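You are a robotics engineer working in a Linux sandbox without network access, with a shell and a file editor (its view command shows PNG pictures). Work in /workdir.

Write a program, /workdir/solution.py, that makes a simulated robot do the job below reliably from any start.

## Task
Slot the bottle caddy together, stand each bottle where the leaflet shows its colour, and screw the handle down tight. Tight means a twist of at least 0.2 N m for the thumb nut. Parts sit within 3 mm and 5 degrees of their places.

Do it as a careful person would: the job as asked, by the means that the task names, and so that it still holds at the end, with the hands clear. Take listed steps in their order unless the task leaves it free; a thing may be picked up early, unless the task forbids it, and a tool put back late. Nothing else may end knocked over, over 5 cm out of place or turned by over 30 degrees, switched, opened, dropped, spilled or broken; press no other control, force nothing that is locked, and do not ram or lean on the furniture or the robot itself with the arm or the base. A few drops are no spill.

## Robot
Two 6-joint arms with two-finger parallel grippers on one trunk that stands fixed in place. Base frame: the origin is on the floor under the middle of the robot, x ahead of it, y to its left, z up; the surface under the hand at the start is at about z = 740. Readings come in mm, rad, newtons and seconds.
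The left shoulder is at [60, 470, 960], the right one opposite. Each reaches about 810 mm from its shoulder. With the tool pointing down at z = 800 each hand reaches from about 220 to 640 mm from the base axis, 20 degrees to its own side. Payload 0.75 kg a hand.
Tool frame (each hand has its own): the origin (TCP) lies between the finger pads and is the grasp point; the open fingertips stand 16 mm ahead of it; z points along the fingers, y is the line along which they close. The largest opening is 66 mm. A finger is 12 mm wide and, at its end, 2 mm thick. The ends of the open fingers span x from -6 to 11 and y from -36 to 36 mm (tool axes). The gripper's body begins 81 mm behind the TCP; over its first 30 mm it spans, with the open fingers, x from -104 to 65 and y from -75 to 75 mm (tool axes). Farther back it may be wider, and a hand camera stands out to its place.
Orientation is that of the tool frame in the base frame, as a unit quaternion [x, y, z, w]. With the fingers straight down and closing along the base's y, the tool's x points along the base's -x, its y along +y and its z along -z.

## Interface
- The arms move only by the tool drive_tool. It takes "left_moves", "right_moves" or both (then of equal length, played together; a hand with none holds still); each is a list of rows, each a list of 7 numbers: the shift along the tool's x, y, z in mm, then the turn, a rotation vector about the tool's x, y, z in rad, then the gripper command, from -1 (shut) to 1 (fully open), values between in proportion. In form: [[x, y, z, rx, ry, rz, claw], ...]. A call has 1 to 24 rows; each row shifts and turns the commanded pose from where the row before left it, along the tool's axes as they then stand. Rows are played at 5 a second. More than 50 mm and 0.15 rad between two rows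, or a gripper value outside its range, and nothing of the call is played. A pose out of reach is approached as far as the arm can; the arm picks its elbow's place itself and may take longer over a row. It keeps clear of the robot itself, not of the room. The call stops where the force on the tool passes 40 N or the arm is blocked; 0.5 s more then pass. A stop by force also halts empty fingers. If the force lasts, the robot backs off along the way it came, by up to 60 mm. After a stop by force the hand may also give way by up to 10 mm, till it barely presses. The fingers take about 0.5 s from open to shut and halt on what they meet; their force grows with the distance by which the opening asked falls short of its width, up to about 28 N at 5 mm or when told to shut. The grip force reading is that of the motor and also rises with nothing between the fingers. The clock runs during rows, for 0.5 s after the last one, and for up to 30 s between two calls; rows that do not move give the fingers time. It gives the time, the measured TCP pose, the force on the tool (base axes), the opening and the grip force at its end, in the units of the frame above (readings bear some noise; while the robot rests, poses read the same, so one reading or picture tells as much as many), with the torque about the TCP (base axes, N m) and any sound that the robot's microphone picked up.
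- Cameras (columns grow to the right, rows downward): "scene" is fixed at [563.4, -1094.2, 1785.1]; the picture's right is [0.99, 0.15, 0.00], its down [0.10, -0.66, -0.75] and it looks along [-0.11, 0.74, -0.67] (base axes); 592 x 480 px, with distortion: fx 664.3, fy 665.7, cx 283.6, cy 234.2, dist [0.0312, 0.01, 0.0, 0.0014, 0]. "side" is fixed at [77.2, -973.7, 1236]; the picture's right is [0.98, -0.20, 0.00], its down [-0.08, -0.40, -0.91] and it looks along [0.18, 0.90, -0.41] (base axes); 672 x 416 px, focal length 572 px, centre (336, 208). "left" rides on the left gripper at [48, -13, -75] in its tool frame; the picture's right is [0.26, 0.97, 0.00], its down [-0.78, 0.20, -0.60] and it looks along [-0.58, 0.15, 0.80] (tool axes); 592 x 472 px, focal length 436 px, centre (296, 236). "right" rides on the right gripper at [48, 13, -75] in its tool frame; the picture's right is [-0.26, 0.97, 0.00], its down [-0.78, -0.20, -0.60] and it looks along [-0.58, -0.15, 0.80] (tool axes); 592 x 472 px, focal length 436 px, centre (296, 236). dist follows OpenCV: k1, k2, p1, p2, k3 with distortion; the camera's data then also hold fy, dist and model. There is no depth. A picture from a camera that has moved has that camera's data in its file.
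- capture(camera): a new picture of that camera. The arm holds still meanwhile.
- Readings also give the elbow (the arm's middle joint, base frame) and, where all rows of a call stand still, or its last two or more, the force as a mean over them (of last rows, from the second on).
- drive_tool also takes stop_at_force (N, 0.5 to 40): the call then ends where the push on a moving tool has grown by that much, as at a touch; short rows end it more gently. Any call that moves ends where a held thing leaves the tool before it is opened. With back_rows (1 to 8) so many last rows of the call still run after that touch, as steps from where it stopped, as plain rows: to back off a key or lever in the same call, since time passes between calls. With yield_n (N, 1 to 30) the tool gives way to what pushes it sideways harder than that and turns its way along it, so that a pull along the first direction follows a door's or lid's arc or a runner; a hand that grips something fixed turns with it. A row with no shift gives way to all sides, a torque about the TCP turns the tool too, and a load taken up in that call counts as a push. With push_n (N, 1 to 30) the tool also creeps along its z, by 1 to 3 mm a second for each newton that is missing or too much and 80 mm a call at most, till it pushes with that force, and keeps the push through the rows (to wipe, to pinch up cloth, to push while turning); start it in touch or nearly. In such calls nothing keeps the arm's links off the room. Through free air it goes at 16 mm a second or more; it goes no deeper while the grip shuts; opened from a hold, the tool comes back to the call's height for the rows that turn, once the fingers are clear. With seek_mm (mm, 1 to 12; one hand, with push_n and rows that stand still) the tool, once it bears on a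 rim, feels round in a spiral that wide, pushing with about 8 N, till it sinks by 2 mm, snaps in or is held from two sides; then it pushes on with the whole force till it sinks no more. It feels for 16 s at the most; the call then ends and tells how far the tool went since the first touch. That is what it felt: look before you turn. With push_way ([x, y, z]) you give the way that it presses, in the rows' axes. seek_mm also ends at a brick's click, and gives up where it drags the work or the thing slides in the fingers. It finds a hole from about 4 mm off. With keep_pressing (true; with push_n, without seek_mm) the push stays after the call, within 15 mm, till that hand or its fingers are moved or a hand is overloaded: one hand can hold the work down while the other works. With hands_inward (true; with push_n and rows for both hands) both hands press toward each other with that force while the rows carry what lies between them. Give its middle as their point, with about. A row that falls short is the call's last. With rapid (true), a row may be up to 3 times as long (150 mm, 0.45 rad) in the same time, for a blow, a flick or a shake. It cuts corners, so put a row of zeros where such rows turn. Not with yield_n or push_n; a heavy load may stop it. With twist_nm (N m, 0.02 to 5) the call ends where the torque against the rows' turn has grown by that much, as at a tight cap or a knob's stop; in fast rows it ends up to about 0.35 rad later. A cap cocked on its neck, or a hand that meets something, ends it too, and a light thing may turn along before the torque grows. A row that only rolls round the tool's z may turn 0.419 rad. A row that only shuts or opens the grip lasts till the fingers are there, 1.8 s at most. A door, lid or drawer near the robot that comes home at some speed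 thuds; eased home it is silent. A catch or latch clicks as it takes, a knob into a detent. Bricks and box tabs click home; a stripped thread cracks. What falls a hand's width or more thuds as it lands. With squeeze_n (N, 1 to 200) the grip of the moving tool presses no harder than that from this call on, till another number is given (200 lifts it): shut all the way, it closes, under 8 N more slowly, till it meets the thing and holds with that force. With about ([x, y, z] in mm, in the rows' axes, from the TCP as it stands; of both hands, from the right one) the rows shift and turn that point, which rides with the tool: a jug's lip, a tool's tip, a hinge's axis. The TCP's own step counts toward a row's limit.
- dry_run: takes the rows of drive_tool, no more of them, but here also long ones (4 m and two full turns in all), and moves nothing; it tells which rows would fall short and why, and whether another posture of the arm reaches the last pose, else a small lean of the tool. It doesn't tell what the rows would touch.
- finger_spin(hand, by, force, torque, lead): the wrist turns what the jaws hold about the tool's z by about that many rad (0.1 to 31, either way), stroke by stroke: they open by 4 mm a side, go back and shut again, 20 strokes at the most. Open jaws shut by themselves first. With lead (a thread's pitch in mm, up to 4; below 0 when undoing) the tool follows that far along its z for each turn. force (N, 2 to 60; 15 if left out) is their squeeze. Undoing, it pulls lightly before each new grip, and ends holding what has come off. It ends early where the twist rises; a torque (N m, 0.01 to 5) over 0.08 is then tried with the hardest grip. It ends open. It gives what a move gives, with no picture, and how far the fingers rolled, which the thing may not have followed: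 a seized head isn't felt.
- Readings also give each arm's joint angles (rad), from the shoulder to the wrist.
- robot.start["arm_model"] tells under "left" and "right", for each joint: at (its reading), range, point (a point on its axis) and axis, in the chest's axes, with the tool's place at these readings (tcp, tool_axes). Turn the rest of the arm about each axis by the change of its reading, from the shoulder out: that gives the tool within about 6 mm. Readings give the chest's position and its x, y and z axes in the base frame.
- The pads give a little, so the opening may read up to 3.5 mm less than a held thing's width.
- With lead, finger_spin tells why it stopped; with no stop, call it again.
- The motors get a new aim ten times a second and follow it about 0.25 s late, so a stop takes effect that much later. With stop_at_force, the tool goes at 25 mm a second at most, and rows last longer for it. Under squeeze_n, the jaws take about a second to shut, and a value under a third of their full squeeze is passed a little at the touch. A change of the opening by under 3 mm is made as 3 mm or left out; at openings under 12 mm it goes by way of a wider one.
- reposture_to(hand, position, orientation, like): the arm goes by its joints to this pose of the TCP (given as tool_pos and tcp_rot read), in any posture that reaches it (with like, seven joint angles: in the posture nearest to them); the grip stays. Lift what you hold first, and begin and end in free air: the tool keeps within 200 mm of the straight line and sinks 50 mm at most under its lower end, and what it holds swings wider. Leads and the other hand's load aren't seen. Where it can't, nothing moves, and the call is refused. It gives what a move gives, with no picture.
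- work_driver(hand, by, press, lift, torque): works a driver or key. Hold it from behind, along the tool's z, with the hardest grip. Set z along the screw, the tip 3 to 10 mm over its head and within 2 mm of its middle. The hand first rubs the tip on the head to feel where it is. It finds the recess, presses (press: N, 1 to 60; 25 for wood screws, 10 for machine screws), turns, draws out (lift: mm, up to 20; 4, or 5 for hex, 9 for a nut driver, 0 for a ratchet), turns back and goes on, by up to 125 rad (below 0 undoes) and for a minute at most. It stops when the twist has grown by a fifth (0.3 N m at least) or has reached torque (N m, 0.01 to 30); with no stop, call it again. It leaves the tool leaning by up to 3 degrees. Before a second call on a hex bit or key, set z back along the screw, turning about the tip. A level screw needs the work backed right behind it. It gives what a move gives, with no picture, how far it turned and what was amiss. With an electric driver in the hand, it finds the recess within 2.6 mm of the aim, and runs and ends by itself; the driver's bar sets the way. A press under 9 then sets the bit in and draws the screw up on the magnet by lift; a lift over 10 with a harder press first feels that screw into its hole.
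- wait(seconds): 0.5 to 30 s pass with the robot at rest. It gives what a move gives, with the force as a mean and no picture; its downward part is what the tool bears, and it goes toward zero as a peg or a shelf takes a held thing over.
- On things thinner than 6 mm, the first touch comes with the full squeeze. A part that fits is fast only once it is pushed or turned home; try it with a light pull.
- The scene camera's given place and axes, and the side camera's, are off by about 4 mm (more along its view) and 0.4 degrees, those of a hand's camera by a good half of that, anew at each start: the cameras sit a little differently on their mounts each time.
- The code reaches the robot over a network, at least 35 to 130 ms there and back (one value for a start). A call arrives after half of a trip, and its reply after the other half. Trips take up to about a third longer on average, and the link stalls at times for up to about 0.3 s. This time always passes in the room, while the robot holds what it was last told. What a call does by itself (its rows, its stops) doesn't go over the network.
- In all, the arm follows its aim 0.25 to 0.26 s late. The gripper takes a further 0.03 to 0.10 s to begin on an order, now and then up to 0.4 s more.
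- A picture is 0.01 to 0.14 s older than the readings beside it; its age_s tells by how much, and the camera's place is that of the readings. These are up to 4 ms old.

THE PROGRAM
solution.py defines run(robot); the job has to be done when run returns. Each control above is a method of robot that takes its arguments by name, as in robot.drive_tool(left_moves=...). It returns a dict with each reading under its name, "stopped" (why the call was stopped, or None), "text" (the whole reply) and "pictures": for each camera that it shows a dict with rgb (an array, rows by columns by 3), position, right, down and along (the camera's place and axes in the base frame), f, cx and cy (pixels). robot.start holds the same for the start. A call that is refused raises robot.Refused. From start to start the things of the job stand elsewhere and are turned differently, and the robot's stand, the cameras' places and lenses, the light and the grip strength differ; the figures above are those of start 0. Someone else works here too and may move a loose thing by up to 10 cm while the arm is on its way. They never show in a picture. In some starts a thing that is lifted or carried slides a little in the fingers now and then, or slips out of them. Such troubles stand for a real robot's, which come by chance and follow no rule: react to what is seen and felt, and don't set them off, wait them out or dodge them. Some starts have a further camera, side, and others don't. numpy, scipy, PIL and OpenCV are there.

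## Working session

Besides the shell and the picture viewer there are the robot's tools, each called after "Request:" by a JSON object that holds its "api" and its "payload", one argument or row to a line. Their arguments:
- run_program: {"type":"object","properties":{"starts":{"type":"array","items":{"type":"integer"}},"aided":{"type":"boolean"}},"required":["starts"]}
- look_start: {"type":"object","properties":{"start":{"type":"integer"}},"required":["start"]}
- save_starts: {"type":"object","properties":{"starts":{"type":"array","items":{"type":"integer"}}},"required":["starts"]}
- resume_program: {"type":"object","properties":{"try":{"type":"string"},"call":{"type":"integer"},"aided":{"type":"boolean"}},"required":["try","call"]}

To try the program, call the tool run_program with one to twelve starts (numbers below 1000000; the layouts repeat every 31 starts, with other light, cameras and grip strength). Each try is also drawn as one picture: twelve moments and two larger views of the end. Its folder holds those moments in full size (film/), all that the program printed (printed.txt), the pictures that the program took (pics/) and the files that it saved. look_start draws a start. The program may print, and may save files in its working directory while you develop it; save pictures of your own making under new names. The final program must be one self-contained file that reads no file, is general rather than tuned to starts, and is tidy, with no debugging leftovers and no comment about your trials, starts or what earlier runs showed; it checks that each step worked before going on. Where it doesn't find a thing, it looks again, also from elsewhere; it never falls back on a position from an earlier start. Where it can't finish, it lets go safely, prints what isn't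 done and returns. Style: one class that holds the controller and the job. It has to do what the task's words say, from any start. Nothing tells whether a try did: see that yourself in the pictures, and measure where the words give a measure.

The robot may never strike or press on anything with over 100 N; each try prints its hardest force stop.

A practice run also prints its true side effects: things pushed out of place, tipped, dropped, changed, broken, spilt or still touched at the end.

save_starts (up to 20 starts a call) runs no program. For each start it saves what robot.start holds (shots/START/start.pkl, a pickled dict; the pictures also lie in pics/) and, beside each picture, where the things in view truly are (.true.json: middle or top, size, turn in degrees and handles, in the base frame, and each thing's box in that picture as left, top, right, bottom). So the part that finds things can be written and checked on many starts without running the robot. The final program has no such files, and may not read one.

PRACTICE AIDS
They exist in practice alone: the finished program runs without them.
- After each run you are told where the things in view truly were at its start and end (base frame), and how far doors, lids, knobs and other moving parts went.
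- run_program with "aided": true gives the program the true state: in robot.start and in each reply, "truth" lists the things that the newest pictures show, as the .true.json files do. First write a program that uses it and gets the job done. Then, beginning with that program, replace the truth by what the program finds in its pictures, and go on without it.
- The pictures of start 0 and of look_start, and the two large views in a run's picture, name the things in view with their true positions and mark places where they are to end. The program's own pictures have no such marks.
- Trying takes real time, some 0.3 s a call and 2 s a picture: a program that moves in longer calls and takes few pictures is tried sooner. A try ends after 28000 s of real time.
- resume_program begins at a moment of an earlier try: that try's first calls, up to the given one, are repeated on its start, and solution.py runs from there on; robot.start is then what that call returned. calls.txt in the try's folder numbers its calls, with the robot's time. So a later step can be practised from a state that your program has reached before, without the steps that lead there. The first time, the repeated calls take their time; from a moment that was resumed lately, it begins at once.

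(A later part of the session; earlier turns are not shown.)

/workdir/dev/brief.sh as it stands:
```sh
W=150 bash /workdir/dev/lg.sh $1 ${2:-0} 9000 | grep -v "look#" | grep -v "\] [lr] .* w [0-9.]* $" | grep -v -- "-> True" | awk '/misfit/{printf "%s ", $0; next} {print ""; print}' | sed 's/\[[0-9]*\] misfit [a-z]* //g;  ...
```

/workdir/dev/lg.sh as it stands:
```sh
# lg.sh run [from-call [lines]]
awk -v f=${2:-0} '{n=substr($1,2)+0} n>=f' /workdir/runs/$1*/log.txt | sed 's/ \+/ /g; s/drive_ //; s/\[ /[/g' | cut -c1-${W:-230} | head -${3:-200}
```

```bash
cd /workdir; cat src/e_looking*; sed -n 1,200p src/d_filter*
```

```text
    # ------------------------------------------------------------ looking

    def blank_view(self, hand, q):
        picture = self.robot.start["pictures"][hand]
        view = SimpleNamespace(hand=hand, q=q, size=picture["rgb"].shape[:2], focal=picture["f"],
                               centre=np.array([picture["cx"], picture["cy"]]) - 0.5, width=self.width(hand))
        view.mask = finger_mask(view, self.arms[hand].eye, view.width)
        view.parts = self.parts(OTHER[hand])
        return view

    def snap(self, hand):
        arm = self.arms[hand]
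        picture = self.robot.capture(camera=hand)["pictures"][hand]
        view = self.blank_view(hand, inverse(shoulder(hand), self.camera_reading(picture) @ inv(arm.mount)))
        develop(view, picture["rgb"])
        tint(view, arm.cast)
        return view

    def camera(self, view):
        return self.tool(view.hand, view.q) @ self.arms[view.hand].eye

    def scenery(self, view, but=()):
        """All that may hide something in a view: shapes, their poses and a margin for each."""
        return ([(shape, at, 3.0) for shape, at in view.parts] + [(shape_of("room"), np.eye(4), 0.0)]
                + [(thing.shape, self.where(thing), 0.0) for thing in self.known() if thing not in but])

    def compare(self, view, thing, extra=0.0, shape=None):
        """Matches a thing where the filter expects it, give or take extra, and leaves its estimate as it is."""
        self.drift_to(view.hand, view.q)
        if thing.parent == OTHER[view.hand]:
            self.drift_to(thing.parent, self.joints(thing.parent))
        at, sway, camera = self.where(thing), self.sway(thing), self.sway(view.hand, view.q)
        if thing.parent == view.hand:
            at, sway = self.tool(view.hand, view.q) @ thing.local, camera.copy()
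            sway[:, thing.slot:thing.slot + 6] = adjoint(at)
        slot, back = self.arms[view.hand].slot, inv(self.camera(view))
        camera[:, slot + 12:slot + 18] = adjoint(self.camera(view))
        gain = inv(adjoint(at)) @ (sway - camera)
        but = [other for other in self.things if other is thing or (shape and other.parent is thing)]
        blockers = [(other, back @ place, margin) for other, place, margin in self.scenery(view, but)]
        result = match(view, shape or thing.shape, back @ at, gain @ self.covariance @ gain.T + extra, blockers, self.rng)
        if result:
            result.gain, result.extra = gain, extra
            if thing.kind in BOTTLES and thing.parent in HANDS:
                result.noise += swing(0.05 if thing.parent == view.hand else 0.005)
        return result

    def see_fingers(self, view):
        """Finds how the camera really sits on the hand from the edges of both fingers."""
        arm = self.arms[view.hand]
        points = np.vstack([finger_shape(side).marks + [0, side * view.width / 2, 0] for side in (-1, 1)])
        ways = np.vstack([finger_shape(side).mark_ways for side in (-1, 1)])

        def sampler(at):
            inside = (np.abs(project(view, carry(at, points)) - view.centre) < view.centre - 6).all(1)
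            return points[inside], unit(np.cross(ways, points - inv(at)[:3, 3]))[inside]
        gain = np.zeros((6, len(self.covariance)))
        gain[:, arm.slot + 12:arm.slot + 18] = -adjoint(arm.eye)
        result = match(view, finger_shape(1), inv(arm.eye), gain @ self.covariance @ gain.T, [], self.rng, sampler)
        if result and result.fit > 0.55:
            result.gain, result.noise = gain, np.diag(np.square([0.6, 0.2, 0.4, 0.003, 0.003, 0.003]))
            self.absorb(result)
            view.mask = finger_mask(view, arm.eye, view.width)

    def play(self, thing):
        """The covariance by which a thing may shift unseen."""
        if thing.parent in HANDS:
            gain = adjoint(inv(thing.local))
            return gain @ GRIPPED @ gain.T
        return SLOTTED if thing.parent and thing.kind not in ROUND else resting(thing.kind, 3, 0.03, thing.local)

    def study(self, view, thing):
        """Updates the filter with a thing's match in a view, and tells whether it was seen."""
        best, least = self.compare(view, thing), 0.42
        if best is None:
            return False
        for scale in (1, 3, 8) if thing.parent in HANDS else (1, 3):
            if best.count > 40 and best.fit < (0.75 if thing.parent in HANDS else 0.55):
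                wider = self.compare(view, thing, scale ** 2 * self.play(thing))
                if wider and wider.count > 40 and wider.merit > best.merit + 0.15 * best.fit + 0.02 * scale:
                    best, least = wider, 0.46 + 0.02 * scale
        if best.fit < least or best.colour < 0.3:
            thing.misses += best.count > 40
            return False
        self.loosen(thing, best.extra)
        thing.misses = 0
        for _ in range(4):
            self.absorb(best)
            best = norm(best.step * IN_MM) > 2.5 and self.compare(view, thing)
            if not best or best.fit < 0.42:
                break
        return True

    def look(self, hand):
        """Takes a picture, learns from all that it shows, and gives the things that were seen."""
        view = self.snap(hand)
        things = sorted(self.known(*HANDLING, "stand"), key=lambda thing: (thing.parent != hand, -thing.shape.radius))
        view.seen = [thing for thing in things if self.study(view, thing)]
        return view

    def free(self, seats, *kinds):
        return [seat for seat in seats if not any(self.at_seat(thing, seat) for thing in self.known(*kinds))]

    def vacancies(self, thing):
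        """The free places in the stand and the caddy into which a thing may have dropped."""
        kinds = BOTTLES if thing.kind in BOTTLES else [thing.kind]
        return self.free([seat for seat in (thing.home, *self.seats) if seat and seat.parent and seat.kind in kinds], *kinds)

    def has_room(self, thing, at):
        """Whether the other things leave room for one at a pose."""
        others = self.obstacles([other for other in self.things if thing in (other, other.parent)])
        return (clearance([(thing.shape, at)], others, 0) > -6
                and all(outreach(at, self.where(twin)) > 15 for twin in self.known(thing.kind) if twin is not thing))

    def hunches(self, thing, shape, views):
        """Where a lost thing might be: a view that shows the place, and what anchor() needs to put it there."""
        along = thing.local[:3, 0] if thing is self.frame and self.seats else np.zeros(3)
        rests = [np.eye(4), FALLEN] if thing.kind in BOTTLES and self.seats else [np.eye(4)]
        for rest in rests if thing.kind not in BOARDS else ():
            options = []
            for view in views:
                left = unclaimed(view, self.camera(view), self.scenery(view))
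                options += [(score, view, at) for score, at in guesses(left, self.camera(view), shape, rest, self.rng)]
            spread = resting(thing.kind, min(20, 0.2 * thing.shape.radius), 0.15, rest)
            for _, view, at in sorted(options, key=lambda option: -option[0])[:12]:
                yield view, (None, at @ pose(yaw=np.pi * (at[:3, 0] @ along < 0)) @ rest, spread)
        for seat, view in product(self.vacancies(thing), views):
            yield view, (seat.parent, seat.local, 4 * SLOTTED)

    def find(self, thing, views):
        """Searches some views for a thing that is anywhere on the table, or in a place that fits it."""
        riders = [(other.shape, other.local) for other in self.things if other.parent is thing is self.stand]
        shape = joined([*riders, (thing.shape, np.eye(4))]) if riders else None
        thing.lost, matches = True, []
        for view, place in list(self.hunches(thing, shape or thing.shape, views)):
            self.anchor(thing, *place)
            result = self.compare(view, thing, shape=shape)
            if (result and result.fit > 0.45 and result.colour > 0.45 and result.count > 0.25 * len(thing.shape.points)
                    and (thing.parent or self.has_room(thing, thing.local @ step_pose(result.step)))):
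                matches.append((result.merit + 0.05 * np.log(result.count), result, view, place))
        for _, result, first, place in sorted(matches, key=lambda found: -found[0])[:4]:
            self.anchor(thing, *place)
            self.absorb(result)
            if sum(self.vote(view, thing, shape) for view in (first, *views)) > 0:
                return True
        thing.parent, thing.lost = None, True
        return False

    def vote(self, view, thing, shape):
        """1 if a view shows a newly found thing, which it then places better; -1 if it should and doesn't."""
        result = self.compare(view, thing, shape=shape)
        if not result or result.count < max(40, 0.15 * len(thing.shape.points)):
            return 0
        if result.fit < 0.42 or result.colour < 0.3:
            return -1
        self.absorb(result)
        return 1

    def read_leaflet(self, views):
        for view in views:
            found = self.leaflet.lost and leaflet_dots(view, self.camera(view))
            if found:
                self.anchor(self.leaflet, None, found[0], 0)
                self.cells = found[1]

    def interpret(self, views):
        """Checks what is known against the views of a survey, and searches them for what is not."""
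        for kind in ("frame", "leaflet", "stand", *BOARDS, *reversed(BOTTLES), "handle", "nut"):
            if kind == "leaflet":
                self.read_leaflet(views)
                continue
            for thing in self.known(kind):
                thing.misses = 0
                if not any([self.study(view, thing) for view in views]) and thing.misses and thing.parent is None:
                    thing.lost = True
            for thing in self.things:
                if thing.kind == kind and thing.lost:
                    self.find(thing, views)

    def survey(self, first=False):
        """Looks over the whole table with both hands, and again from other places while something is missing.

        Later surveys look from somewhat different places, and do without a part till its turn comes.
        """
        views = []
        for outlooks in OUTLOOKS:
            for hand in sorted(HANDS, key=lambda hand: -self.tool(hand)[0, 3]):
                self.rest(OTHER[hand])
                for x, y, z, yaw, lean in outlooks if first else self.rng.normal(outlooks, (25, 25, 0, 12, 3)):
                    if self.try_travel(hand, pose(x, SIDE[hand] * y, z) @ pointing(SIDE[hand] * yaw * DEG, lean * DEG)):
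                        self.set_claw(hand, OPENING)
                        views.append(self.snap(hand))
                if self.table is None:
                    self.calibrate(hand, [view for view in views if view.hand == hand])
            self.interpret(views)
            if len(self.known()) == len(self.things):
                break
        missing = [thing.kind for thing in (self.things if first else (self.frame, self.leaflet)) if thing.lost]
        if missing:
            raise RuntimeError("can't find the " + ", the ".join(missing))
        if self.table is None:
            self.table = self.table_outline(views)

    def calibrate(self, hand, views):
        if not views:
            raise RuntimeError(f"the {hand} hand gets no view of the table")
        arm = self.arms[hand]
        arm.cast = table_cast(views).astype(np.float32)
        for view in views:
            tint(view, arm.cast)
            self.see_fingers(view)

    def table_outline(self, views):
        """The half planes of the table: each side lies a little short of where the grey round the things ends."""
        points = np.array(list(product(range(100, 1000, 10), range(-900, 1000, 10), [TABLE])))
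        votes = np.zeros(len(points))
        for view in views:
            back, cast = inv(self.camera(view)), self.arms[view.hand].cast
            grey = norm(cv2.blur(view.chroma.astype(np.float32), (7, 7)) - cast, axis=2) < 0.045
            free = in_sight(view, points, back, [(shape, back @ at, 20) for shape, at, _ in self.scenery(view)])
            votes += free * np.where(lookup(grey, project(view, carry(back, points))), 1, -1)
        feet = np.vstack([carry(self.where(thing), thing.shape.corners[thing.shape.corners[:, 2] < 12])
                          for thing in self.known()])

        def side(facing, angles):
            along = pose(yaw=facing)[:3, 1]
            near, options = np.abs(points @ along - (feet @ along).mean()) < 0.6 * np.ptp(feet @ along), []
            for outward in (pose(yaw=facing + angle * DEG)[:3, 0] for angle in angles):
                least = (feet @ outward).max()
                strips = ((points[near] @ outward - least) / 5).clip(0).astype(int)
                scores = np.cumsum(np.bincount(strips, np.interp(votes[near], (-1, 0, 1), (-3, -0.2, 1))))
                options.append((scores.max(), [*outward[:2], -least - max(0, 5 * scores.argmax() - 10)]))
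            return max(options)[1]
        front = side(np.pi, range(-25, 26))
        return np.array([front, *(side(np.arctan2(front[1], front[0]) + k * np.pi / 2, [0]) for k in (1, 2, 3))])
# ---------------------------------------------------------------- grips and reach

def handling(width, opening, weight, pinch, depth, shifts, leans, lift, entry, stops, relay=np.inf, back=55):
    """How a kind of thing is handled.

    The fingers come from back along their axis, and meet it at the height pinch, depth ahead of the TCP.
    It leaves its place by lift, and comes to its seat from entry above. Each stop on the way down has a
    height and the error that is allowed there: sideways, but in height at the last.
    To pass it from hand to hand by way of the table costs relay.
    """
    return SimpleNamespace(**locals())


HANDLING = {
    "middle": handling(6, 18, 0.5, 45, 5, (0, -15, 15, -55, 55), (10, 20, 25, 30), 75, 190, {162: 3, 143: 3, 73: 2, 53: 4, 0: 2.5}),
    "side": handling(6, 18, 0.5, 45, 5, (0, -15, 15, -55, 55, -75, 75), (10, 20, 28, 34, 40), 75, 120,
                     {96: 3, 76: 2, 53: 4, 0: 2.5}),
    "cross": handling(6, 18, 0.5, 45, 5, (-42, -34, -26, 26, 34, 42), (15, 23, 30, 38), 75, 110,
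                      {70: 2, 50: 2.5, 20: 4, 0: 2.5}),
    **{kind: handling(29, 48, 3.7, 141, 0, (0,), (15, 25, 33, 45), 35, 155, {72: 3.5, 35: 4, 7: 1.6, 0: 2.5}, 15)
       for kind in BOTTLES},
    "handle": handling(24, 60, 0.5, 7.5, 11, (0, -25, 25, -50, 50), (10, 20, 30, 40), 35, 45, {29: 1.5, 14: 4, 0: 2.5}, 60),
    "nut": handling(26, 48, 0.4, 9.5, 10.5, (0,), (15, 30, 45), 35, 30, {7: 0.8, 0: 1.3}, 6),
    "frame": handling(12, 44, 0, 125, 0, (0,), (10, 20, 30, 40), 0, 0, {}, back=105),
}
STAGES = (("middle", "side"), ("cross",), (*BOTTLES, "handle", "nut"))
RETREAT, ELBOW_ROOM = 35, 60
# The thread's pitch, and the last joint's angle at either end of a stroke.
PITCH, STROKE = 1.0, 2.7
# Twists as read, the wrist's own friction included: of a nut that is down, of a tight one, and the one to aim at.
SNUG, TIGHT, FIRM = 0.14, 0.24, 0.32


def squared(kind, grip):
    """A grip after the pads have turned a thing that they met askew."""
    skew = 0 if kind in ROUND else wrap(np.arctan2(-grip[0, 1], grip[1, 1]), np.pi)
    return pose(grip[0, 3], 0, grip[2, 3], -skew) @ pose_of(grip[:3, :3], 0) if abs(skew) > 0.1 else grip


def tip_height(tool):
    return carry(tool, finger_shape(1).corners)[:, 2].min()


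def grounded(tool):
    """A tool pose with the fingertips down on the table if they are near it, for the deepest hold on a low thing."""
    gap = tip_height(tool) - TABLE
    return raised(tool, -gap - 0.5) if gap < 6 else tool


@cache
def grips(kind):
    """Tool poses in a thing's frame, as taken and as held, their costs, and the turns that leave the thing as it is.

    Rough grips reach farther but only serve to move a thing on the table.
    """
    how, tools, chosen = HANDLING[kind], [], []
    angles = list(product(how.shifts, np.r_[0, how.leans, np.negative(how.leans)], [0]))
    if kind == "handle":
        angles += product((0, -35, 35, -70, 70), (-50, -40, -28, 28, 40, 50), (-45, -34, -23, -12, 12, 23, 34, 45))
    for shift, lean, skew in angles:
        tool = (pose(shift, 0, how.pinch) @ pointing(skew * DEG, lean * DEG)
                @ pose(-4.5 * abs(np.sin(lean * DEG)), 0, -how.depth))
        tool = raised(tool, max(0, 2.5 - tip_height(tool)))
        if carry(tool, arm_shapes("left")[3].corners)[:, 2].min() > 8:
            tools, chosen = [*tools, tool], [*chosen, (shift, lean, skew)]
    limits = {"nut": (0, 0, 0), "handle": (50, 40, 45)}.get(kind, (np.inf, 40, 0))
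    return SimpleNamespace(
        tools=np.array(tools), held=np.array([squared(kind, tool) for tool in tools]),
        costs=np.square(np.divide(chosen, (40, 22, 16))).sum(1), rough=(np.abs(chosen) > limits).any(1),
        turns=np.array([pose(yaw=yaw * DEG) for yaw in range(0, 360, 15 if kind in ROUND else 180)]))


def strain(root, wrists):
    """What the stretch of an arm costs with its wrist at some places."""
    stretch = norm(wrists - root[:3, 3], axis=-1)
    return ((stretch - 540).clip(0) / 30) ** 2 + 3 * (stretch - 594).clip(0)


def overload(arm, kind, places, setting):
    """What it costs to take a bottle from some poses beyond where the arm can raise it, or to set it down there."""
    excess = (outreach(arm.root, places) - arm.reach).clip(0) * (kind in BOTTLES)
    return (excess / 12) ** 2 if setting else excess / 30


def efforts(arm, kind, places, rise, setting):
    """The strain of holding a thing at each of some poses and higher by rise, with each grip and in each turn."""
    tools, places = grips(kind).held if setting else grips(kind).tools, np.reshape(places, (-1, 4, 4))
    wrists = np.einsum("nij,gtj->ngti", places[:, :3], grips(kind).turns @ tools[:, None] @ [0, 0, -HAND, 1], optimize=True)
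    return (strain(arm.root, wrists) + strain(arm.root, wrists + rise * UP)
            + overload(arm, kind, places, setting)[:, None, None])


def lifting(arm, thing, tool):
    """The tool poses by which a thing leaves its place; a far bottle is first drawn in, just above the table."""
    how, excess = HANDLING[thing.kind], outreach(arm.root, tool) - arm.reach
    lift = how.entry if thing.parent and thing.parent.kind == "frame" else how.lift
    if thing.kind not in BOTTLES or thing.parent or excess < 10:
        return [raised(tool, lift / 2), raised(tool, lift)]
    inward = excess * unit((arm.root - tool)[:2, 3])
    return [*(pose(*part * inward, 14) @ tool for part in (0.1, 0.4, 0.7, 1)), pose(*inward, lift) @ tool]


def rearing(at, slide):
    """The poses of a fallen bottle as it is drawn along by slide, its neck a little raised, and tipped up over its heel."""
    heel = pose(*at[:2, 3], TABLE - 1, np.arctan2(at[1, 2], at[0, 2]))
    stages = [(0, 90), (0, 80), *((slide, angle) for angle in range(75, -1, -15))]
    poses = np.array([heel @ pose(shift, pitch=angle * DEG) @ pose(-28) for shift, angle in stages])
    return poses @ pose(yaw=heading(inv(poses[0]) @ at))


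def awkwardness(q):
    """What a posture costs for being near the joints' limits."""
    room = np.minimum(q - JOINT_LOW, JOINT_HIGH - q)
    return np.inf if room.min() < 0.01 else (((0.35 - np.delete(room, 2)).clip(0) / 0.15) ** 2).sum() + 0.05 * q[3:] @ q[3:]


def tightness(gap):
    return (max(25 - gap, 0) / 9) ** 2 + 7 * max(5 - gap, 0) if gap > 0.5 else np.inf


def crampedness(kind, at, obstacles):
    """What each grip and turn costs for the room that the open hand has with a thing at a pose."""
    hand = [(finger_shape(side), pose(y=side * HANDLING[kind].opening / 2)) for side in (-1, 1)]
    hand += [(arm_shapes("left")[3], np.eye(4)), (arm_shapes("left")[2], pose(z=-HAND, yaw=np.pi / 4))]
    return np.array([[tightness(clearance([(shape, at @ turn @ grip @ local) for shape, local in hand], obstacles, 25))
                      for turn in grips(kind).turns] for grip in grips(kind).held])


def seat_for(kind, parent, local, entry, stops):
    """A place to put a thing, with the cost of each grip there."""
    return SimpleNamespace(kind=kind, parent=parent, local=local, entry=entry, stops=list(stops.items()),
                           costs=grips(kind).costs[:, None], thing=None)


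def spot_for(kind, parent, local):
    """A place outside the caddy to put a thing."""
    return seat_for(kind, parent, local, HANDLING[kind].lift, {24: 1.5, 6: 4, 0: 3} if kind in BOARDS else {12: 8, 0: 8})


# ---------------------------------------------------------------- dragging the frame

# Places and headings on the table are complex numbers here. A chart has a value for each frame of this lattice.
SPACING, TURNING = 20, 10 * DEG
PLACES, WAYS = np.broadcast_arrays((np.arange(270, 660, SPACING)[:, None] + 1j * np.arange(-240, 320, SPACING))[..., None],
                                   np.exp(1j * np.arange(0, np.pi, TURNING)))
PULLS = np.outer((15, 30, 50, 75, 105, 140, 180), np.exp(1j * np.arange(0, 360, 15) * DEG)).ravel()


def level_poses(places, ways):
    places, ways = (np.ravel(each) for each in np.broadcast_arrays(places, ways))
    poses = np.tile(pose(z=TABLE), (len(places), 1, 1))
    poses[:, :2, 3], poses[:, :2, 0] = np.c_[places.real, places.imag], np.c_[ways.real, ways.imag]
    poses[:, :2, 1] = np.c_[-ways.imag, ways.real]
    return poses


def level(at):
    return complex(*at[:2, 3]), np.exp(1j * heading(at))


def ground_gaps(shape, places, other, at):
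    """The signed distance, seen from above, from a shape at each of some places to another one at a pose."""
    points = carry(at, other.feelers[::4])
    local = (points[points[:, 2] < TABLE + 200, :2] - places[:, None, :2, 3]) @ places[:, :2, :2]
    if shape.round:
        return norm(local, axis=2).min(1) - shape.high[0]
    beyond = np.abs(local) - shape.high[:2]
    return (norm(beyond.clip(0), axis=2) + beyond.max(2).clip(None, 0)).min(1)


def wall(end):
    return pose(end * STUD_X, yaw=np.pi / 2)


def dragged(places, ways, pulls):
    """Where frames get to when the wall that they head for is pulled along; the far feet trail."""
    turned = pulls / np.abs(pulls) * np.exp(2j * np.arctan(np.tan(np.angle(ways / pulls) / 2) * np.exp(-np.abs(pulls) / 240)))
    return places + STUD_X * (ways - turned) + pulls, turned


def charted(chart, places, ways):
    """A chart's values between its frames; it repeats in heading."""
    places = (np.atleast_1d(places) - PLACES.flat[0]) / SPACING
    index = np.broadcast_arrays(places.real.clip(0, chart.shape[0] - 1), places.imag.clip(0, chart.shape[1] - 1),
                                np.angle(ways) / TURNING)
    return map_coordinates(chart, index, order=1, mode="grid-wrap")


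def pull_costs(terrain, places, ways):
    """What each pull costs, from charts of the hazards and of each hand's effort to hold the wall."""
    stages = [(places, ways), *(dragged(places, ways, PULLS * part) for part in (1 / 3, 2 / 3, 1))]
    hazards = [charted(terrain.hazards, *stage) for stage in stages]
    effort = np.min([charted(chart, *stages[0]) + charted(chart, *stages[-1]) for chart in terrain.holds], 0) / 2
    return 4 + np.abs(PULLS) / 100 + effort + (np.max(hazards[1:], 0) - hazards[0]).clip(0)


def prospects(terrain, staying):
    """The chart of the least cost of dragging the frame on and then staying, from that of staying."""
    usable = (np.min(terrain.holds, 0) < 40) & (np.tile(terrain.hazards, 2) < 80)
    places, ways = np.tile(PLACES, 2)[usable][:, None], np.dstack([WAYS, -WAYS])[usable][:, None]
```

```bash
cd /workdir; grep -n "FILL ginger" runs/034_start180/log.txt | head; bash dev/brief.sh 034_start180 $(grep "FILL cider" runs/034_start180/log.txt | head -1 | sed 's/\[\([0-9]*\)\].*/\1/') 70
```

```text
1085:[791] FILL ginger[375.2  29.6 751.3]
1406:[1046] FILL ginger[375.6  30.4 751.2]
1451:[1079] FILL ginger[ 361.3 -120.9  751.3]
1626:[1226] FILL ginger[ 362.5 -121.5  751.3]
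[304] FILL cider[400. -33.5 751.5]
[304] PICK cider120 right lean25 cost2 at[581.1 -420.9]
[312] DELIVER right cider[400. -33.5 751.5]
h83 [1.9 -1.2]t0.5 h46 [1.3 -0.6]t0.5 h18 [2.4 -0.1]t0.9 h18 [1.9 -1.3]t0.6 h18 [0.4 0.7]t0.2 h11 [1.1 0.7]t0.6 h11 [2.5 0.4]t0.1 
[340] CENTRE right cider[401.1 -30.6 751.8] cider[400.3 -33. 751.3] 
h18 [3.7 -1.9]t0.8 h18 [3.9 -1.4]t1.2 h18 [1.7 0.3]t0.1 h18 [2.4 -2.3]t0.4 h18 [1.3 -0.3]t0.4 h11 [1.2 0.3]t0.4 h11 [3. 0.3]t0.1 
[364] CENTRE right cider[402.2 -30.9 751.6] cider[400.2 -33.2 751.3] 
h18 [3.9 -2.1]t1.3 h18 [0.9 -0.8]t0.3 h11 [3.4 0.6]t0.4 h11 [3. 0.3]t0.1 
[379] CENTRE right cider[403.1 -33. 751.5] cider[400.1 -33.2 751.3] 
h18 [2.1 -0.8]t0.3 h18 [4.1 -1.5]t1.6 h18 [3.7 -4.2]t0.9 h18 [0.6 -1.2]t0.2 h11 [1. 0.6]t0.1 h11 [3.2 0.3]t0.1 
[400] CENTRE right cider[402.8 -31.4 751.5] cider[400.1 -33.2 751.3] 
h18 [3.5 -0.1]t1.2 h18 [0.3 -1.5]t0.2 h11 [1.1 0.3]t0.5 h11 [2.9 0.3]t0.1 
[415] FILL cider[400.1 -33.3 751.2]
[415] PICK cider120 right lean25 cost2 at[402.4 -31.4]
[423] DELIVER right cider[400.1 -33.3 751.2]
h83 [0.5 -0.9]t0.3 h46 [0.5 -0.3]t0.4 h18 [2.9 -0.6]t0.8 h18 [0.5 -0.3]t0.4 h11 [1.5 0.5]t0.5 h11 [2.9 0.4]t0.1 
[446] CENTRE right cider[401.8 -31. 751.6] cider[400.1 -33.3 751.2] 
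h18 [3.4 -1.5]t0.9 h18 [1.9 -2. ]t0.3 h18 [0.4 -0. ]t0.3 h11 [0.8 0.3]t0.5 h11 [2.8 0.4]t0.1 
[464] CENTRE right cider[401.7 -31. 751.6] cider[400.1 -33.4 751.2] 
h18 [4.7 -3.2]t1.5 h18 [1.5 -1.7]t0.6 h11 [0.9 0.4]t0.7 h11 [2.2 0.4]t0.1 
[479] CENTRE right cider[402. -32. 751.6] cider[400.1 -33.3 751.2] 
h18 [5.5 -2.8]t1.5 h18 [0.9 -1.9]t0.5 h11 [0.9 0.2]t0.4 h11 [2.5 0.3]t0.1 
[494] CENTRE right cider[401.8 -31.6 751.6] cider[400.1 -33.5 751.2] 
h18 [3.9 -1.5]t1.2 h18 [1.4 -0.9]t0.4 h11 [1.4 0.3]t0.3 h11 [3.2 0.3]t0.1 
[509] FILL cider[400.1 -33.5 751.2]
[509] PICK cider120 right lean25 cost1 at[401.7 -30.7]
[516] DELIVER right cider[400.1 -33.4 751.2]
h83 [1. -2.]t0.2 h46 [0.4 -1.3]t0.5 h18 [2.3 -0.3]t0.6 h18 [1.2 -0.5]t0.3 h11 [0.8 0.5]t0.2 h11 [2.6 0.4]t0.1 
[539] CENTRE right cider[402.2 -32. 751.6] cider[400. -33.4 751.2] 
h18 [5.5 -2.9]t1.7 h18 [1.2 -1.9]t0.1 h11 [1. 0.6]t0.3 h11 [3.2 0.4]t0.1 
[554] CENTRE right cider[401.1 -30.3 751.6] cider[400. -33.4 751.2] 
h18 [5. -1.9]t1.5 h18 [0.8 -1.8]t0.3 h11 [0.9 0.3]t0.5 h11 [2.4 0.3]t0.1 
[569] CENTRE right cider[401.8 -31.7 751.5] cider[400. -33.4 751.2] 
h18 [4.5 -2.3]t1.4 h18 [0.2 -1.3]t0.3 h11 [0.6 0.5]t0.5 h11 [3. 0.3]t0.1 
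[584] CENTRE right cider[401.4 -30.7 751.5] cider[400. -33.4 751.2] 
h18 [4.7 -2.9]t1.2 h18 [0.7 -1.8]t0.4 h11 [1. 0.4]t0.5 h11 [2.9 0.3]t0.1 
[599] FILL cider[400. -33.3 751.2]
[599] PICK cider120 right lean25 cost1 at[401.7 -30.9]
[606] DELIVER right cider[400. -33.3 751.2]
h83 [0.7 -1.5]t0.1 h46 [1.7 -0.9]t0.7 h18 [1. -0.5]t0.6 h11 [1.1 0.6]t0.7 h11 [2.3 0.4]t0.1 
[626] CENTRE right cider[400.9 -31.3 751.6] cider[400. -33.5 751.2] 
h18 [5. -1.4]t1.4 h18 [0.8 -1. ]t0.2 h11 [0.6 0.4]t0.5 h11 [2.8 0.4]t0.1 
[641] CENTRE right cider[402.2 -31.8 751.6] cider[400.1 -33.6 751.2] 
h18 [3.9 -2.1]t1.1 h18 [0.9 -1. ]t0.4 h11 [0.6 0.4]t0.8 h11 [2.5 0.4]t0.1 
[656] CENTRE right cider[402. -32. 751.6] cider[400. -33.5 751.2] 
h18 [5.9 -2.4]t1.6 h18 [3. -3.7]t0.6 h18 [0.7 -1.2]t0.3 h11 [0.9 0.4]t0.6 h11 [3. 0.3]t0.1 
[674] CENTRE right cider[402. -31.3 751.5] cider[400. -33.5 751.2] 
h18 [4.7 -0.9]t1.5 h18 [1.4 -2.6]t0.4 h11 [2. 0.5]t1.0 h11 [2.3 0.4]t0.1 
[689] FILL cider[336.7 -58.1 751.2]
[689] PICK cider102 right lean15 cost1 at[321.9 -400.2]
[697] DELIVER right cider[336.7 -58.1 751.2]
h83 [1.1 -0.9]t0.4 h46 [0.4 0.3]t0.5 h18 [0.5 -1.1]t0.2 h11 [2.4 1. ]t0.5 h11 [1.3 1.8]t0.1 h11 [1.3 1.8]t0.1 
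[718] FILL bitter[424.9 -96.9 751.3]
[718] PICK bitter126 right lean15 cost3 at[440. -460.5]
[726] DELIVER right bitter[424.9 -96.9 751.3]
h83 [1.5 -2.8]t0.2 h46 [0.4 1.2]t0.3 h18 [0.8 -0.3]t0.4 h11 [0.7 0.3]t0.7 h11 [1.5 0. ]t0.0 
[749] CENTRE right bitter[424.1 -95.5 751.4] bitter[424.8 -96.8 751.4] 
h18 [0.4 -0.9]t0.3 h11 [0.7 0.4]t0.5 h11 [1.2 0.3]t0.1 h11 [1.2 0.3]t0.1 
[761] FILL bitter[312.1 5.4 751.2]
[761] PICK bitter108 right lean25 cost2 at[608.8 -209.5]
[769] DELIVER right bitter[312.1 5.4 751.2]
h83 [2. -6.9]t0.2 h46 [2. 0.1]t1.1 h18 [0.7 -1.1]t0.6 h11 [2.7 1. ]t0.1 h11 [1.1 0.5]t0.1 h11 [1.1 0.5]t0.1 
[791] FILL ginger[375.2 29.6 751.3]
[791] PICK ginger132 left lean25 cost3 at[501. 461.9]
[799] DELIVER left ginger[375.2 29.6 751.3]
h83 [1. -4.1]t0.4 h46 [3.4 0.1]t1.1 h18 [0.7 0.6]t0.6 h11 [0.2 2.2]t0.1 h11 [2.7 0.4]t0.0 
[821] CENTRE left ginger[372.7 29. 751.7] ginger[375.2 30. 751.3] 
h18 [1.2 0.2]t1.1 h11 [0.5 2.7]t0.3 h18 [1.6 -2.1]t0.4 h18 [1.8 -0.6]t0.2 h18 [0.9 -1.4]t0.1 h11 [0.9 3.3]t0.6 h18 [1. -1.2]t0.4 h11 [1.5 3. ]t0.2 h18 [1.7 -0.9]t0.5 h18 [0.5 -1.5]t0.5 h11 [1.5 2.9]t0.1 h18 [1.6 -0.9]t0.3 h18 [1.1 -2. ]t0.2 h11 [2.9 3.3]t0.3 h18 [1.3 -1.2]t0.5 h11 [1.2 3.1]t0.3 h18 [0.5 -0.9]t0.3 h11 [1.7 3.6]t0.4 h18 [1.1 -0.5]t0.2 h11 [1.7 3.9]t0.6 h18 [1.3 -0. ]t1.0 h11 [0.8 3.7]t0.2 h18 [0.7 -0.9]t0.2 h11 [2.1 3.6]t0.3 h18 [2.9 -2.8]t1.8 h18 [2.4 -1.5]t0.7 h18 [0.5 -0.7]t0.2 h11 [0.2 1.9]t0.5 h11 [2.8 0.6]t0.1 
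[911] CENTRE left ginger[374. 27.8 751.8] ginger[375.3 30.3 751.2] 
h18 [1.2 1.4]t1.2 h11 [1.7 3.9]t0.2 h18 [1.8 -1.9]t0.1 h18 [0.7 -1.5]t0.3 h11 [1.6 3.7]t0.5 h18 [2.3 -1.9]t0.6 h18 [1.5 -0.2]t0.8 h11 [2. 3.4]t0.3 h18 [1.5 -0.6]t0.8 h11 [2. 3.6]t0.8 h18 [0.8 -1.5]t0.5 h11 [1.2 4.3]t0.2 h18 [2.7 -1.7]t0.9 h18 [0.6 -1.3]t0.4 h11 [1.8 3.9]t0.2 h18 [2. -1.1]t1.0 h18 [1.3 -1.1]t0.6 h11 [2.4 3.5]t0.4 h18 [2.4 -1.5]t0.7 h18 [0.7 -0.7]t0.3 h11 [2.3 3.8]t0.3 h18 [1.4 -0.2]t0.9 h11 [2.3 4.2]t0.4 h18 [2.4 -1.8]t0.6 h18 [0.7 -0.8]t0.3 h11 [2.3 3.9]t0.1 h18 [1.1 -0.4]t0.5 h11 [3.1 3.4]t0.6 h18 [0.6 -2. ]t0.3 h11 [2.5 3.6]t0.3 
```

```bash
cd /workdir; cat dev/bo.py dev/lk.py; cd dev; ./py bo.py 034_start180 | head -80
```

```text
# bo.py run : true | est offsets of seated bottles over time
from lk import *
r,L=looks(sys.argv[1]); last=None
for i,l in enumerate(L):
    T=l['truth']; fs=[t for t in T if 'frame' in t['name']]
    if not fs or not any('bottle' in t['name'] and abs(t['centre'][2]-824)<2 for t in T): continue
    c=at(r,l); f=fs[0]
    F=pose(*f['centre'][:2],740,heading(c.where(c.frame))+wrap(f['yaw']*DEG-heading(c.where(c.frame)),np.pi))
    cur=[];est=[]
    for s in c.seats:
        if s.kind in BOTTLES and s.thing:
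            cur.append(min(((carry(inv(F),t['centre'])-s.local[:3,3])[:2] for t in T if s.kind in t['name']),key=norm,default=np.array([99,99]))); est.append((s.thing.local-s.local)[:2,3])
    if cur and np.abs(cur).max()<30 and (last is None or len(last)!=len(cur) or np.abs(np.array(cur)-last).max()>1.6):
        print(i,l['call'],'  '.join(f'{a[0]:.1f},{a[1]:.1f}|{b[0]:.1f},{b[1]:.1f}' for a,b in zip(cur,est))); last=np.array(cur)
from off import *
exec(open('/workdir/dev/dbg.py').read());np.set_printoptions(precision=2)
class Stub:
    Refused=KeyError
    def capture(s,camera): return {'pictures':{camera:s.pic}}
def looks(run):
    f=open((glob.glob(f'/workdir/runs/{run}*/looks.pkl')+glob.glob(f'/workdir/dev/keep/{run}*/looks.pkl'))[0],'rb');out=[]
    try:
        while 1: out.append(pickle.load(f))
    except (EOFError,pickle.UnpicklingError): pass
    r=Stub();r.start=out[0];return r,out[1:]
def at(r,l):
    c=Caddy(r);thaw(c,l['state'] if isinstance(l,dict) else open(l,'rb').read())
    if isinstance(l,dict): r.pic={**l['pic'],'rgb':cv2.imdecode(l['pic']['rgb'],1)}
    return c
def show(r,l,sc=1,learn=True):
    c=at(r,l);v=c.look(l['hand']) if learn else c.snap(l['hand']);v.rgb=r.pic['rgb']
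    return c,draw(v,[x for x in (c.compare(v,t) for t in c.known() if t.kind!='leaflet') if x],sc)
328 693 -1.0,-2.0|-1.0,-2.1
342 722 -0.7,0.5|-0.5,1.1  -1.0,-2.0|-1.1,-2.5
362 765 -0.7,0.5|-0.1,-0.2  -1.0,-2.0|-0.5,-1.5  0.9,-1.3|0.9,-0.7
376 795 -0.7,0.5|1.1,-0.3  -1.0,-2.0|-0.5,-1.5  1.0,0.6|1.0,0.3  0.9,-1.3|1.0,-0.8
541 1084 -0.7,0.5|1.3,-2.6  -1.0,-2.0|0.3,-2.5  1.0,0.6|1.6,-1.3  0.9,-1.3|1.6,0.3  -1.4,0.9|-0.8,0.5
660 1310 -0.7,0.5|1.3,-2.4  -1.3,-3.0|-1.5,-3.4  1.0,0.6|1.6,-1.1  0.9,-1.3|2.1,1.5  1.2,1.3|1.0,2.1  -1.4,0.9|-0.9,1.0
```

```bash
cd /workdir; cat src/c_vision*
```

```text
# ---------------------------------------------------------------- matching shapes to pictures

# Each paint's hue, the spread of that, and its least and most saturation, with the table taken as grey.
PAINTS = {"wood": (-0.98, 0.07, 0.27, 0.62), "brown": (-0.91, 0.12, 0.35, 1.0), "green": (-2.5, 0.35, 0.22, 0.55),
          "brass": (-1.23, 0.08, 0.5, 1.1), "red": (-0.08, 0.12, 0.5, 1.5), "yellow": (-1.43, 0.06, 0.55, 1.5),
          "blue": (2.05, 0.18, 0.35, 1.1), "cider": (-2.18, 0.16, 0.5, 1.5), "bitter": (-0.58, 0.2, 0.28, 1.1),
          "ginger": (-1.25, 0.07, 0.6, 1.1)}
HUES, SATURATIONS, BINS = np.linspace(-np.pi, np.pi, 500), np.linspace(-2.4, 1.2, 64), 8


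def project(view, points):
    return points[..., :2] / np.maximum(points[..., 2:], 1) * view.focal + view.centre


def lookup(image, pixels, layer=0):
    """Values at the nearest pixels; the border stands in for all that lies beyond it."""
    rows, columns = image.shape[-2:]
    column, row = (np.clip(pixels[..., k] + 0.5, 0, size - 1).astype(np.int32) for k, size in enumerate((columns, rows)))
    return image.take((row + layer * rows) * columns + column)


def finger_mask(view, mount, width):
    """The pixels that the hand's own fingers cover, and the picture's border."""
    rows, columns = view.size
    grid = np.stack(np.meshgrid(np.arange(2, columns, 4), np.arange(2, rows, 4)), -1)
    rays = np.c_[(grid.reshape(-1, 2) - view.centre) / view.focal, np.ones(grid.size // 2)] * 200
    covered = False
    for side in (-1, 1):
        eye = pose(y=-side * width / 2) @ mount
        covered = covered | hides(finger_shape(side), carry(eye, rays), eye[:3, 3], 0.9)
    mask = cv2.resize(covered.reshape(grid.shape[:2]).astype(np.uint8), (columns, rows), interpolation=cv2.INTER_NEAREST)
    mask[:4] = mask[-4:] = mask[:, :4] = mask[:, -4:] = 1
    return mask > 0


def develop(view, rgb):
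    """Adds to a view its tones, colours, and the quarter pixels to the nearest edge of each direction."""
    view.tone = cv2.GaussianBlur(np.sqrt(rgb.astype(np.float32) + 4) * 16, (0, 0), 0.7)
    smooth = cv2.GaussianBlur(view.tone, (0, 0), 0.8)
    dx, dy = cv2.Sobel(smooth, -1, 1, 0) / 8, cv2.Sobel(smooth, -1, 0, 1) / 8
    xx, yy, xy = (dx * dx).sum(2), (dy * dy).sum(2), (dx * dy).sum(2)
    angle, strength = np.arctan2(2 * xy, xx - yy) / 2, np.sqrt((xx + yy + np.hypot(xx - yy, 2 * xy)) / 2)
    view.faint = max(1.2, 2.5 * float(np.median(strength)))
    slopes = [(50 * strength * part(angle)).astype(np.int16) for part in (np.cos, np.sin)]
    edges = cv2.Canny(*slopes, 50 * view.faint, 100 * view.faint, L2gradient=True) > 0
    blanks = [~edges | (np.abs(wrap(angle - k * np.pi / BINS, np.pi)) > 0.33) for k in range(BINS)]
    view.distance = np.array([cv2.convertScaleAbs(cv2.distanceTransform(blank.astype(np.uint8), cv2.DIST_L2, 3), alpha=4)
                              for blank in blanks])
    logs = np.log(cv2.GaussianBlur(rgb.astype(np.float32), (0, 0), 1.0) + 4)
    view.chroma, view.lit = (logs[..., ::2] - logs[..., 1:2]).astype(np.float16), np.abs(logs[..., 1] - 4.7) < 0.7
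    view.glare = logs.max(2) > np.log(250)


def table_cast(views):
    """The chroma that the grey table has in one camera's pictures."""
    chroma = np.vstack([view.chroma[~view.mask & view.lit][::20] for view in views])
    cast, chroma = np.zeros(2), chroma.astype(float)
    for radius in (0.3, 0.15, 0.08, 0.05, 0.04):
        cast = np.median(chroma[norm(chroma - cast, axis=1) < radius], 0)
    return cast


def tint(view, cast):
    """Gives each pixel its place in the tables of likeness."""
    red, blue = np.moveaxis(view.chroma - cast, 2, 0)
    hue, saturation = np.searchsorted(HUES[1:], np.arctan2(blue, red)), np.log(np.hypot(red, blue) + 1e-3)
    index = (view.glare, hue, np.searchsorted(SATURATIONS[1:], saturation))
    view.colour = np.ravel_multi_index(index, (2, len(HUES), len(SATURATIONS))).astype(np.uint16)


@cache
def likeness(paint):
    """How much each colour looks like a paint, from 0 to 1; under glare, paints are paler and less red."""
    hue, spread, pale, deep = PAINTS[paint]
    glare, turn = np.arange(2)[:, None, None], wrap(HUES[:, None] - hue)
    faded = (SATURATIONS - SATURATIONS.clip(np.log(pale) - 0.8 * glare, np.log(deep))) / 0.2
    turned = (turn - turn.clip(-0.3 * glare, 0)) / spread
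    return np.maximum(np.exp(-0.5 * (faded ** 2 + (turned ** 2 - 1.5).clip(0))), 0.3 * glare).ravel()


def in_sight(view, points, at, blockers):
    """Which points of a thing at a pose (camera frame, as are the blockers') the view can show."""
    points = carry(at, points)
    seen = (points[:, 2] > 20) & ~lookup(view.mask, project(view, points))
    for shape, other, margin in blockers:
        if seen.any():
            back = inv(other)
            seen[seen] = ~hides(shape, carry(back, points[seen]), back[:3, 3], margin)
    return seen


def edge_samples(view, shape, at, blockers):
    """The visible points of a shape's edges, each with the normal of its plane through the eye."""
    eye = inv(at)[:3, 3]
    points, normals = [shape.points], [unit(np.cross(shape.ways, shape.points - eye))]
    x, y, radius, z, slope = shape.outline.T
    cosine = (radius + slope * (z - eye[2])) / np.hypot(eye[0] - x, eye[1] - y)
    for side in (-1, 1):
        angle = np.arctan2(eye[1] - y, eye[0] - x) + side * np.arccos(np.clip(cosine, -1, 1))
        grazed = np.abs(cosine) < 0.97
        points.append(np.c_[x + radius * np.cos(angle), y + radius * np.sin(angle), z][grazed])
        normals.append(unit(np.c_[np.cos(angle), np.sin(angle), slope])[grazed])
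    points, normals = np.vstack(points), np.vstack(normals)
    seen = in_sight(view, points, at, [*blockers, (shape, at, -0.08)])
    return points[seen], normals[seen]


def in_picture(view, points, normals, at):
    """Pixels and picture normals of edge samples, and how a step of the thing moves them along those."""
    placed, across = carry(at, points), (normals @ at[:3, :3].T)[:, :2]
    gain = view.focal / (np.maximum(placed[:, 2], 1) * (norm(across, axis=1) + 1e-6))
    return project(view, placed), unit(across), np.c_[normals, np.cross(points, normals)] * gain[:, None]


def nearest_edges(view, pixels, across, span):
    """The offset along each normal to the best edge within span, and the trust it deserves."""
    offsets = np.arange(-span - 1, span + 1.1, 0.5)
    profile = 0
    for shift in (-2, 0, 2):
        at = pixels[:, None] + across[:, None] * offsets[:, None] + shift * (across[:, None, ::-1] * [1, -1])
        profile = profile + cv2.remap(view.tone, at.astype(np.float32), None, cv2.INTER_LINEAR,
                                      borderMode=cv2.BORDER_REPLICATE) / 3
    slope, offsets = norm(profile[:, 2:] - profile[:, :-2], axis=2), offsets[1:-1]
    peak = (slope[:, 1:-1] > slope[:, :-2]) & (slope[:, 1:-1] >= slope[:, 2:])
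    merit = peak * np.minimum(slope[:, 1:-1], 8 * view.faint) * np.exp(-0.5 * (offsets[1:-1] / (0.6 * span)) ** 2)
    row, best = np.arange(len(pixels)), merit.argmax(1) + 1
    before, top, after = (slope[row, best + k] for k in (-1, 0, 1))
    offset = offsets[best] + 0.5 * np.clip(0.5 * (before - after) / (before - 2 * top + after - 1e-6), -1, 1)
    return offset, np.clip((top / view.faint - 1) / 1.5, 0, 1) * (merit.max(1) > 0)


def moved_pixels(view, points, at, steps):
    """The pixels of some points after each of many steps from a pose."""
    moves = np.concatenate([at[:3, :3] @ Rotation.from_rotvec(steps[:, 3:]).as_matrix(), carry(at, steps[:, :3])[..., None]], 2)
    x, y, z = moves.swapaxes(0, 1).astype(np.float32) @ np.c_[points, np.ones(len(points))].T.astype(np.float32)
    scale = np.float32(view.focal) / np.maximum(z, 1)
    return np.moveaxis([x * scale + np.float32(view.centre[0]), y * scale + np.float32(view.centre[1])], 0, -1)


def paint_scores(view, paints, at, steps):
    """How well the colours fit after each step: the mean over the paints that are in sight."""
    scores = []
    for name, points in paints:
        pixels = moved_pixels(view, points, at, steps)
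        free = ~lookup(view.mask, pixels)
        doubt = 1 + 0.1 * len(points)
        scores.append(((likeness(name)[lookup(view.colour, pixels)] * free).sum(1) + 0.3 * doubt) / (free.sum(1) + doubt))
    return np.mean(scores, 0) if scores else np.full(len(steps), 0.6)


def rough_steps(view, points, normals, paints, at, spread, rng):
    """A few steps from the expected pose, as far as its spread allows, that bring it onto edges."""
    some = rng.permutation(len(points))[:140]
    _, across, gain = in_picture(view, points[some], normals[some], at)
    bins = np.round(np.arctan2(across[:, 1], across[:, 0]) * BINS / np.pi).astype(np.int32) % BINS
    root = np.linalg.cholesky(spread)
    power, axes = np.linalg.eigh((gain @ root).T @ (gain @ root) / len(some))
    power, root = np.maximum(power, 0), root @ axes
    if power.sum() < 0.5:
        return [np.zeros(6)]
    scale = np.clip(np.sqrt(power.max()) / 3, 1.5, 8)
    cloud = rng.normal(size=(int(min(12000, 60 * np.sqrt(1 + 4 * power / scale ** 2).prod())), 6)) * 1.3
    while True:
        steps = cloud @ root.T
        closeness = (1 / (1 + (np.arange(256) / 4 / scale) ** 2)).astype(np.float32)
        score = (closeness[lookup(view.distance, moved_pixels(view, points[some], at, steps), bins)].mean(1)
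                 + 0.5 * paint_scores(view, paints, at, steps) - 0.004 * (cloud ** 2).sum(1))
        best = []
        for candidate in cloud[np.argsort(-score)[:300]]:
            if len(best) < 12 and all(power @ (candidate - kept) ** 2 > scale ** 2 for kept in best):
                best.append(candidate)
        if scale < 1.1:
            return [root @ candidate for candidate in best[:3]]
        scatter = rng.normal(size=(90, len(best), 6)) * 0.5 / np.sqrt(1 + power / scale ** 2)
        cloud, scale = np.vstack([best, (best + scatter).reshape(-1, 6)]), scale * 0.7


def model_noise(points):
    """The covariance of a match's error that comes from the shape being a little off at these points."""
    gain, extent = adjoint(pose(*points.mean(0))), norm(points.std(0))
    return gain @ np.diag(np.repeat([0.15, max(0.0012, 0.2 / extent)], 3) ** 2) @ gain.T


def refine(view, sampler, at, spread, step):
    """Draws a pose onto the edges near it. Gives the step, what the picture says of it, and the fit."""
    prior = inv(spread)
    for span in (3, 2.5, 2, 2):
        if span != 2.5:
            points, normals = sampler(at @ step_pose(step))
        if len(points) < 12:
            return None
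        pixels, across, _ = in_picture(view, points, normals, at @ step_pose(step))
        offset, trust = nearest_edges(view, pixels, across, span)
        found = pixels + across * offset[:, None]
        blur = np.hypot(1, 0.25 * view.focal / carry(at @ step_pose(step), points)[:, 2])
        for _ in range(3):
            pixels, _, gain = in_picture(view, points, normals, at @ step_pose(step))
            miss, gain = ((found - pixels) * across).sum(1) / blur, gain / blur[:, None]
            weight = trust / (1 + (miss / (0.3 * span)) ** 2)
            information, pull = gain.T @ (gain * weight[:, None]), gain.T @ (weight * miss)
            evidence = pull + information @ step
            step = np.linalg.solve(information + prior, evidence)
    return SimpleNamespace(step=step, information=information, evidence=evidence, fit=weight.mean(), count=len(points),
                           surprise=step @ prior @ step, noise=model_noise(points), pixels=pixels, weight=weight)


def match(view, shape, at, spread, blockers, rng, sampler=None):
    """The best match of a shape near a pose in the camera's frame, or None if it is out of sight."""
    sampler = sampler or (lambda placed: edge_samples(view, shape, placed, blockers))
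    spread = spread + np.diag([1e-4] * 3 + [1e-8] * 3)
    points, normals = sampler(at)
    if len(points) < 16:
        return None
    paints = [(name, probes[in_sight(view, probes, at, blockers)]) for name, probes in shape.paints]
    paints = [(name, probes) for name, probes in paints if len(probes) > 2]
    results = [refine(view, sampler, at, spread, step)
               for step in rough_steps(view, points, normals, paints, at, spread, rng)]
    results = [result for result in results if result]
    for result in results:
        result.colour = paint_scores(view, paints, at, result.step[None])[0]
        result.merit = result.fit + 0.5 * result.colour - 0.004 * result.surprise
    return max(results, key=lambda result: result.merit, default=None)


def on_level(view, camera, pixels, heights):
    """Where the rays through some pixels meet given heights."""
    rays = np.c_[(pixels - view.centre) / view.focal, np.ones(len(pixels))] @ camera[:3, :3].T
    return camera[:3, 3] + rays * ((heights - camera[2, 3]) / np.minimum(rays[:, 2], -0.01))[:, None]


def unclaimed(view, camera, scenery):
    """A view with all that is already known masked out."""
    mask = np.zeros(view.size, np.uint8)
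    for shape, at, _ in scenery:
        for hull in shape.hulls:
            corners = carry(inv(camera) @ at, hull)
            if corners[:, 2].min() > 10:
                cv2.fillConvexPoly(mask, cv2.convexHull(project(view, corners).astype(np.int32)), 1)
    return SimpleNamespace(**{**vars(view), "mask": view.mask | (cv2.dilate(mask, np.ones((7, 7))) > 0)})


def guesses(view, camera, shape, rest, rng, count=3000):
    """A few places on the table at which the colours of a shape, in a resting pose, fit the picture, each with a score."""
    paints = [(name, carry(rest, probes)) for name, probes in shape.paints]
    paint, probes = paints[0]
    pixels = np.argwhere((likeness(paint) > 0.5)[view.colour] & ~view.mask)[:, ::-1]
    if len(pixels) < 20:
        return []
    probes, steps = rng.choice(probes, count), np.zeros((count, 6))
    steps[:, 5] = 0 if shape.round and not lies(rest) else rng.uniform(-np.pi, np.pi, count)
    steps[:, :3] = (on_level(view, camera, rng.choice(pixels, count), TABLE + probes[:, 2])
                    - Rotation.from_rotvec(steps[:, 3:]).apply(probes))
    steps = steps[(np.abs(steps[:, :2] - [490, 0]) < [320, 680]).all(1)]
    scores = paint_scores(view, paints, inv(camera), steps)
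    if len(shape.halo):
        scores -= 0.6 * paint_scores(view, [(paint, carry(rest, shape.halo))], inv(camera), steps)
    found = []
    while len(found) < 4 and scores.max(initial=0) > 0.35:
        best = steps[scores.argmax()]
        found.append((scores.max(), step_pose(best)))
        scores[np.hypot(norm((steps - best)[:, :2], axis=1), 120 * wrap(steps[:, 5] - best[5], np.pi)) < 40] = 0
    return found


def leaflet_dots(view, camera):
    """The leaflet's pose and the paints of the six caps in its view from above, if they show."""
    paints, centres = [], []
    for paint in BOTTLES.values():
        _, _, stats, middles = cv2.connectedComponentsWithStats((likeness(paint) > 0.25)[view.colour].astype(np.uint8))
        dots = (stats[:, 4] > 5) & (stats[:, 4] < 900) & (stats[:, 4] > 0.5 * stats[:, 2] * stats[:, 3])
        paints, centres = paints + [paint] * dots.sum(), centres + list(middles[dots])
    centres = np.reshape(centres, (-1, 2))
    for left, right in permutations(on_level(view, camera, centres, TABLE + DOTS[0, 2]), 2):
        if abs(norm(left - right) - norm(DOTS[0] - DOTS[2])) < 6 and left[1] > right[1]:
            at = pose(*(left + right) / 2, np.arctan2(right[0] - left[0], left[1] - right[1])) @ pose(*-DOTS[1])
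            pixels = project(view, carry(inv(camera) @ at, DOTS))
            gaps = norm(pixels[:, None] - centres, axis=2)
            shown = [paints[index] for index in gaps.argmin(1)]
            if gaps.min(1).max() < 0.2 * norm(pixels[0] - pixels[1]) and all(shown.count(p) == 2 for p in shown):
                return at, shown
    return None
```

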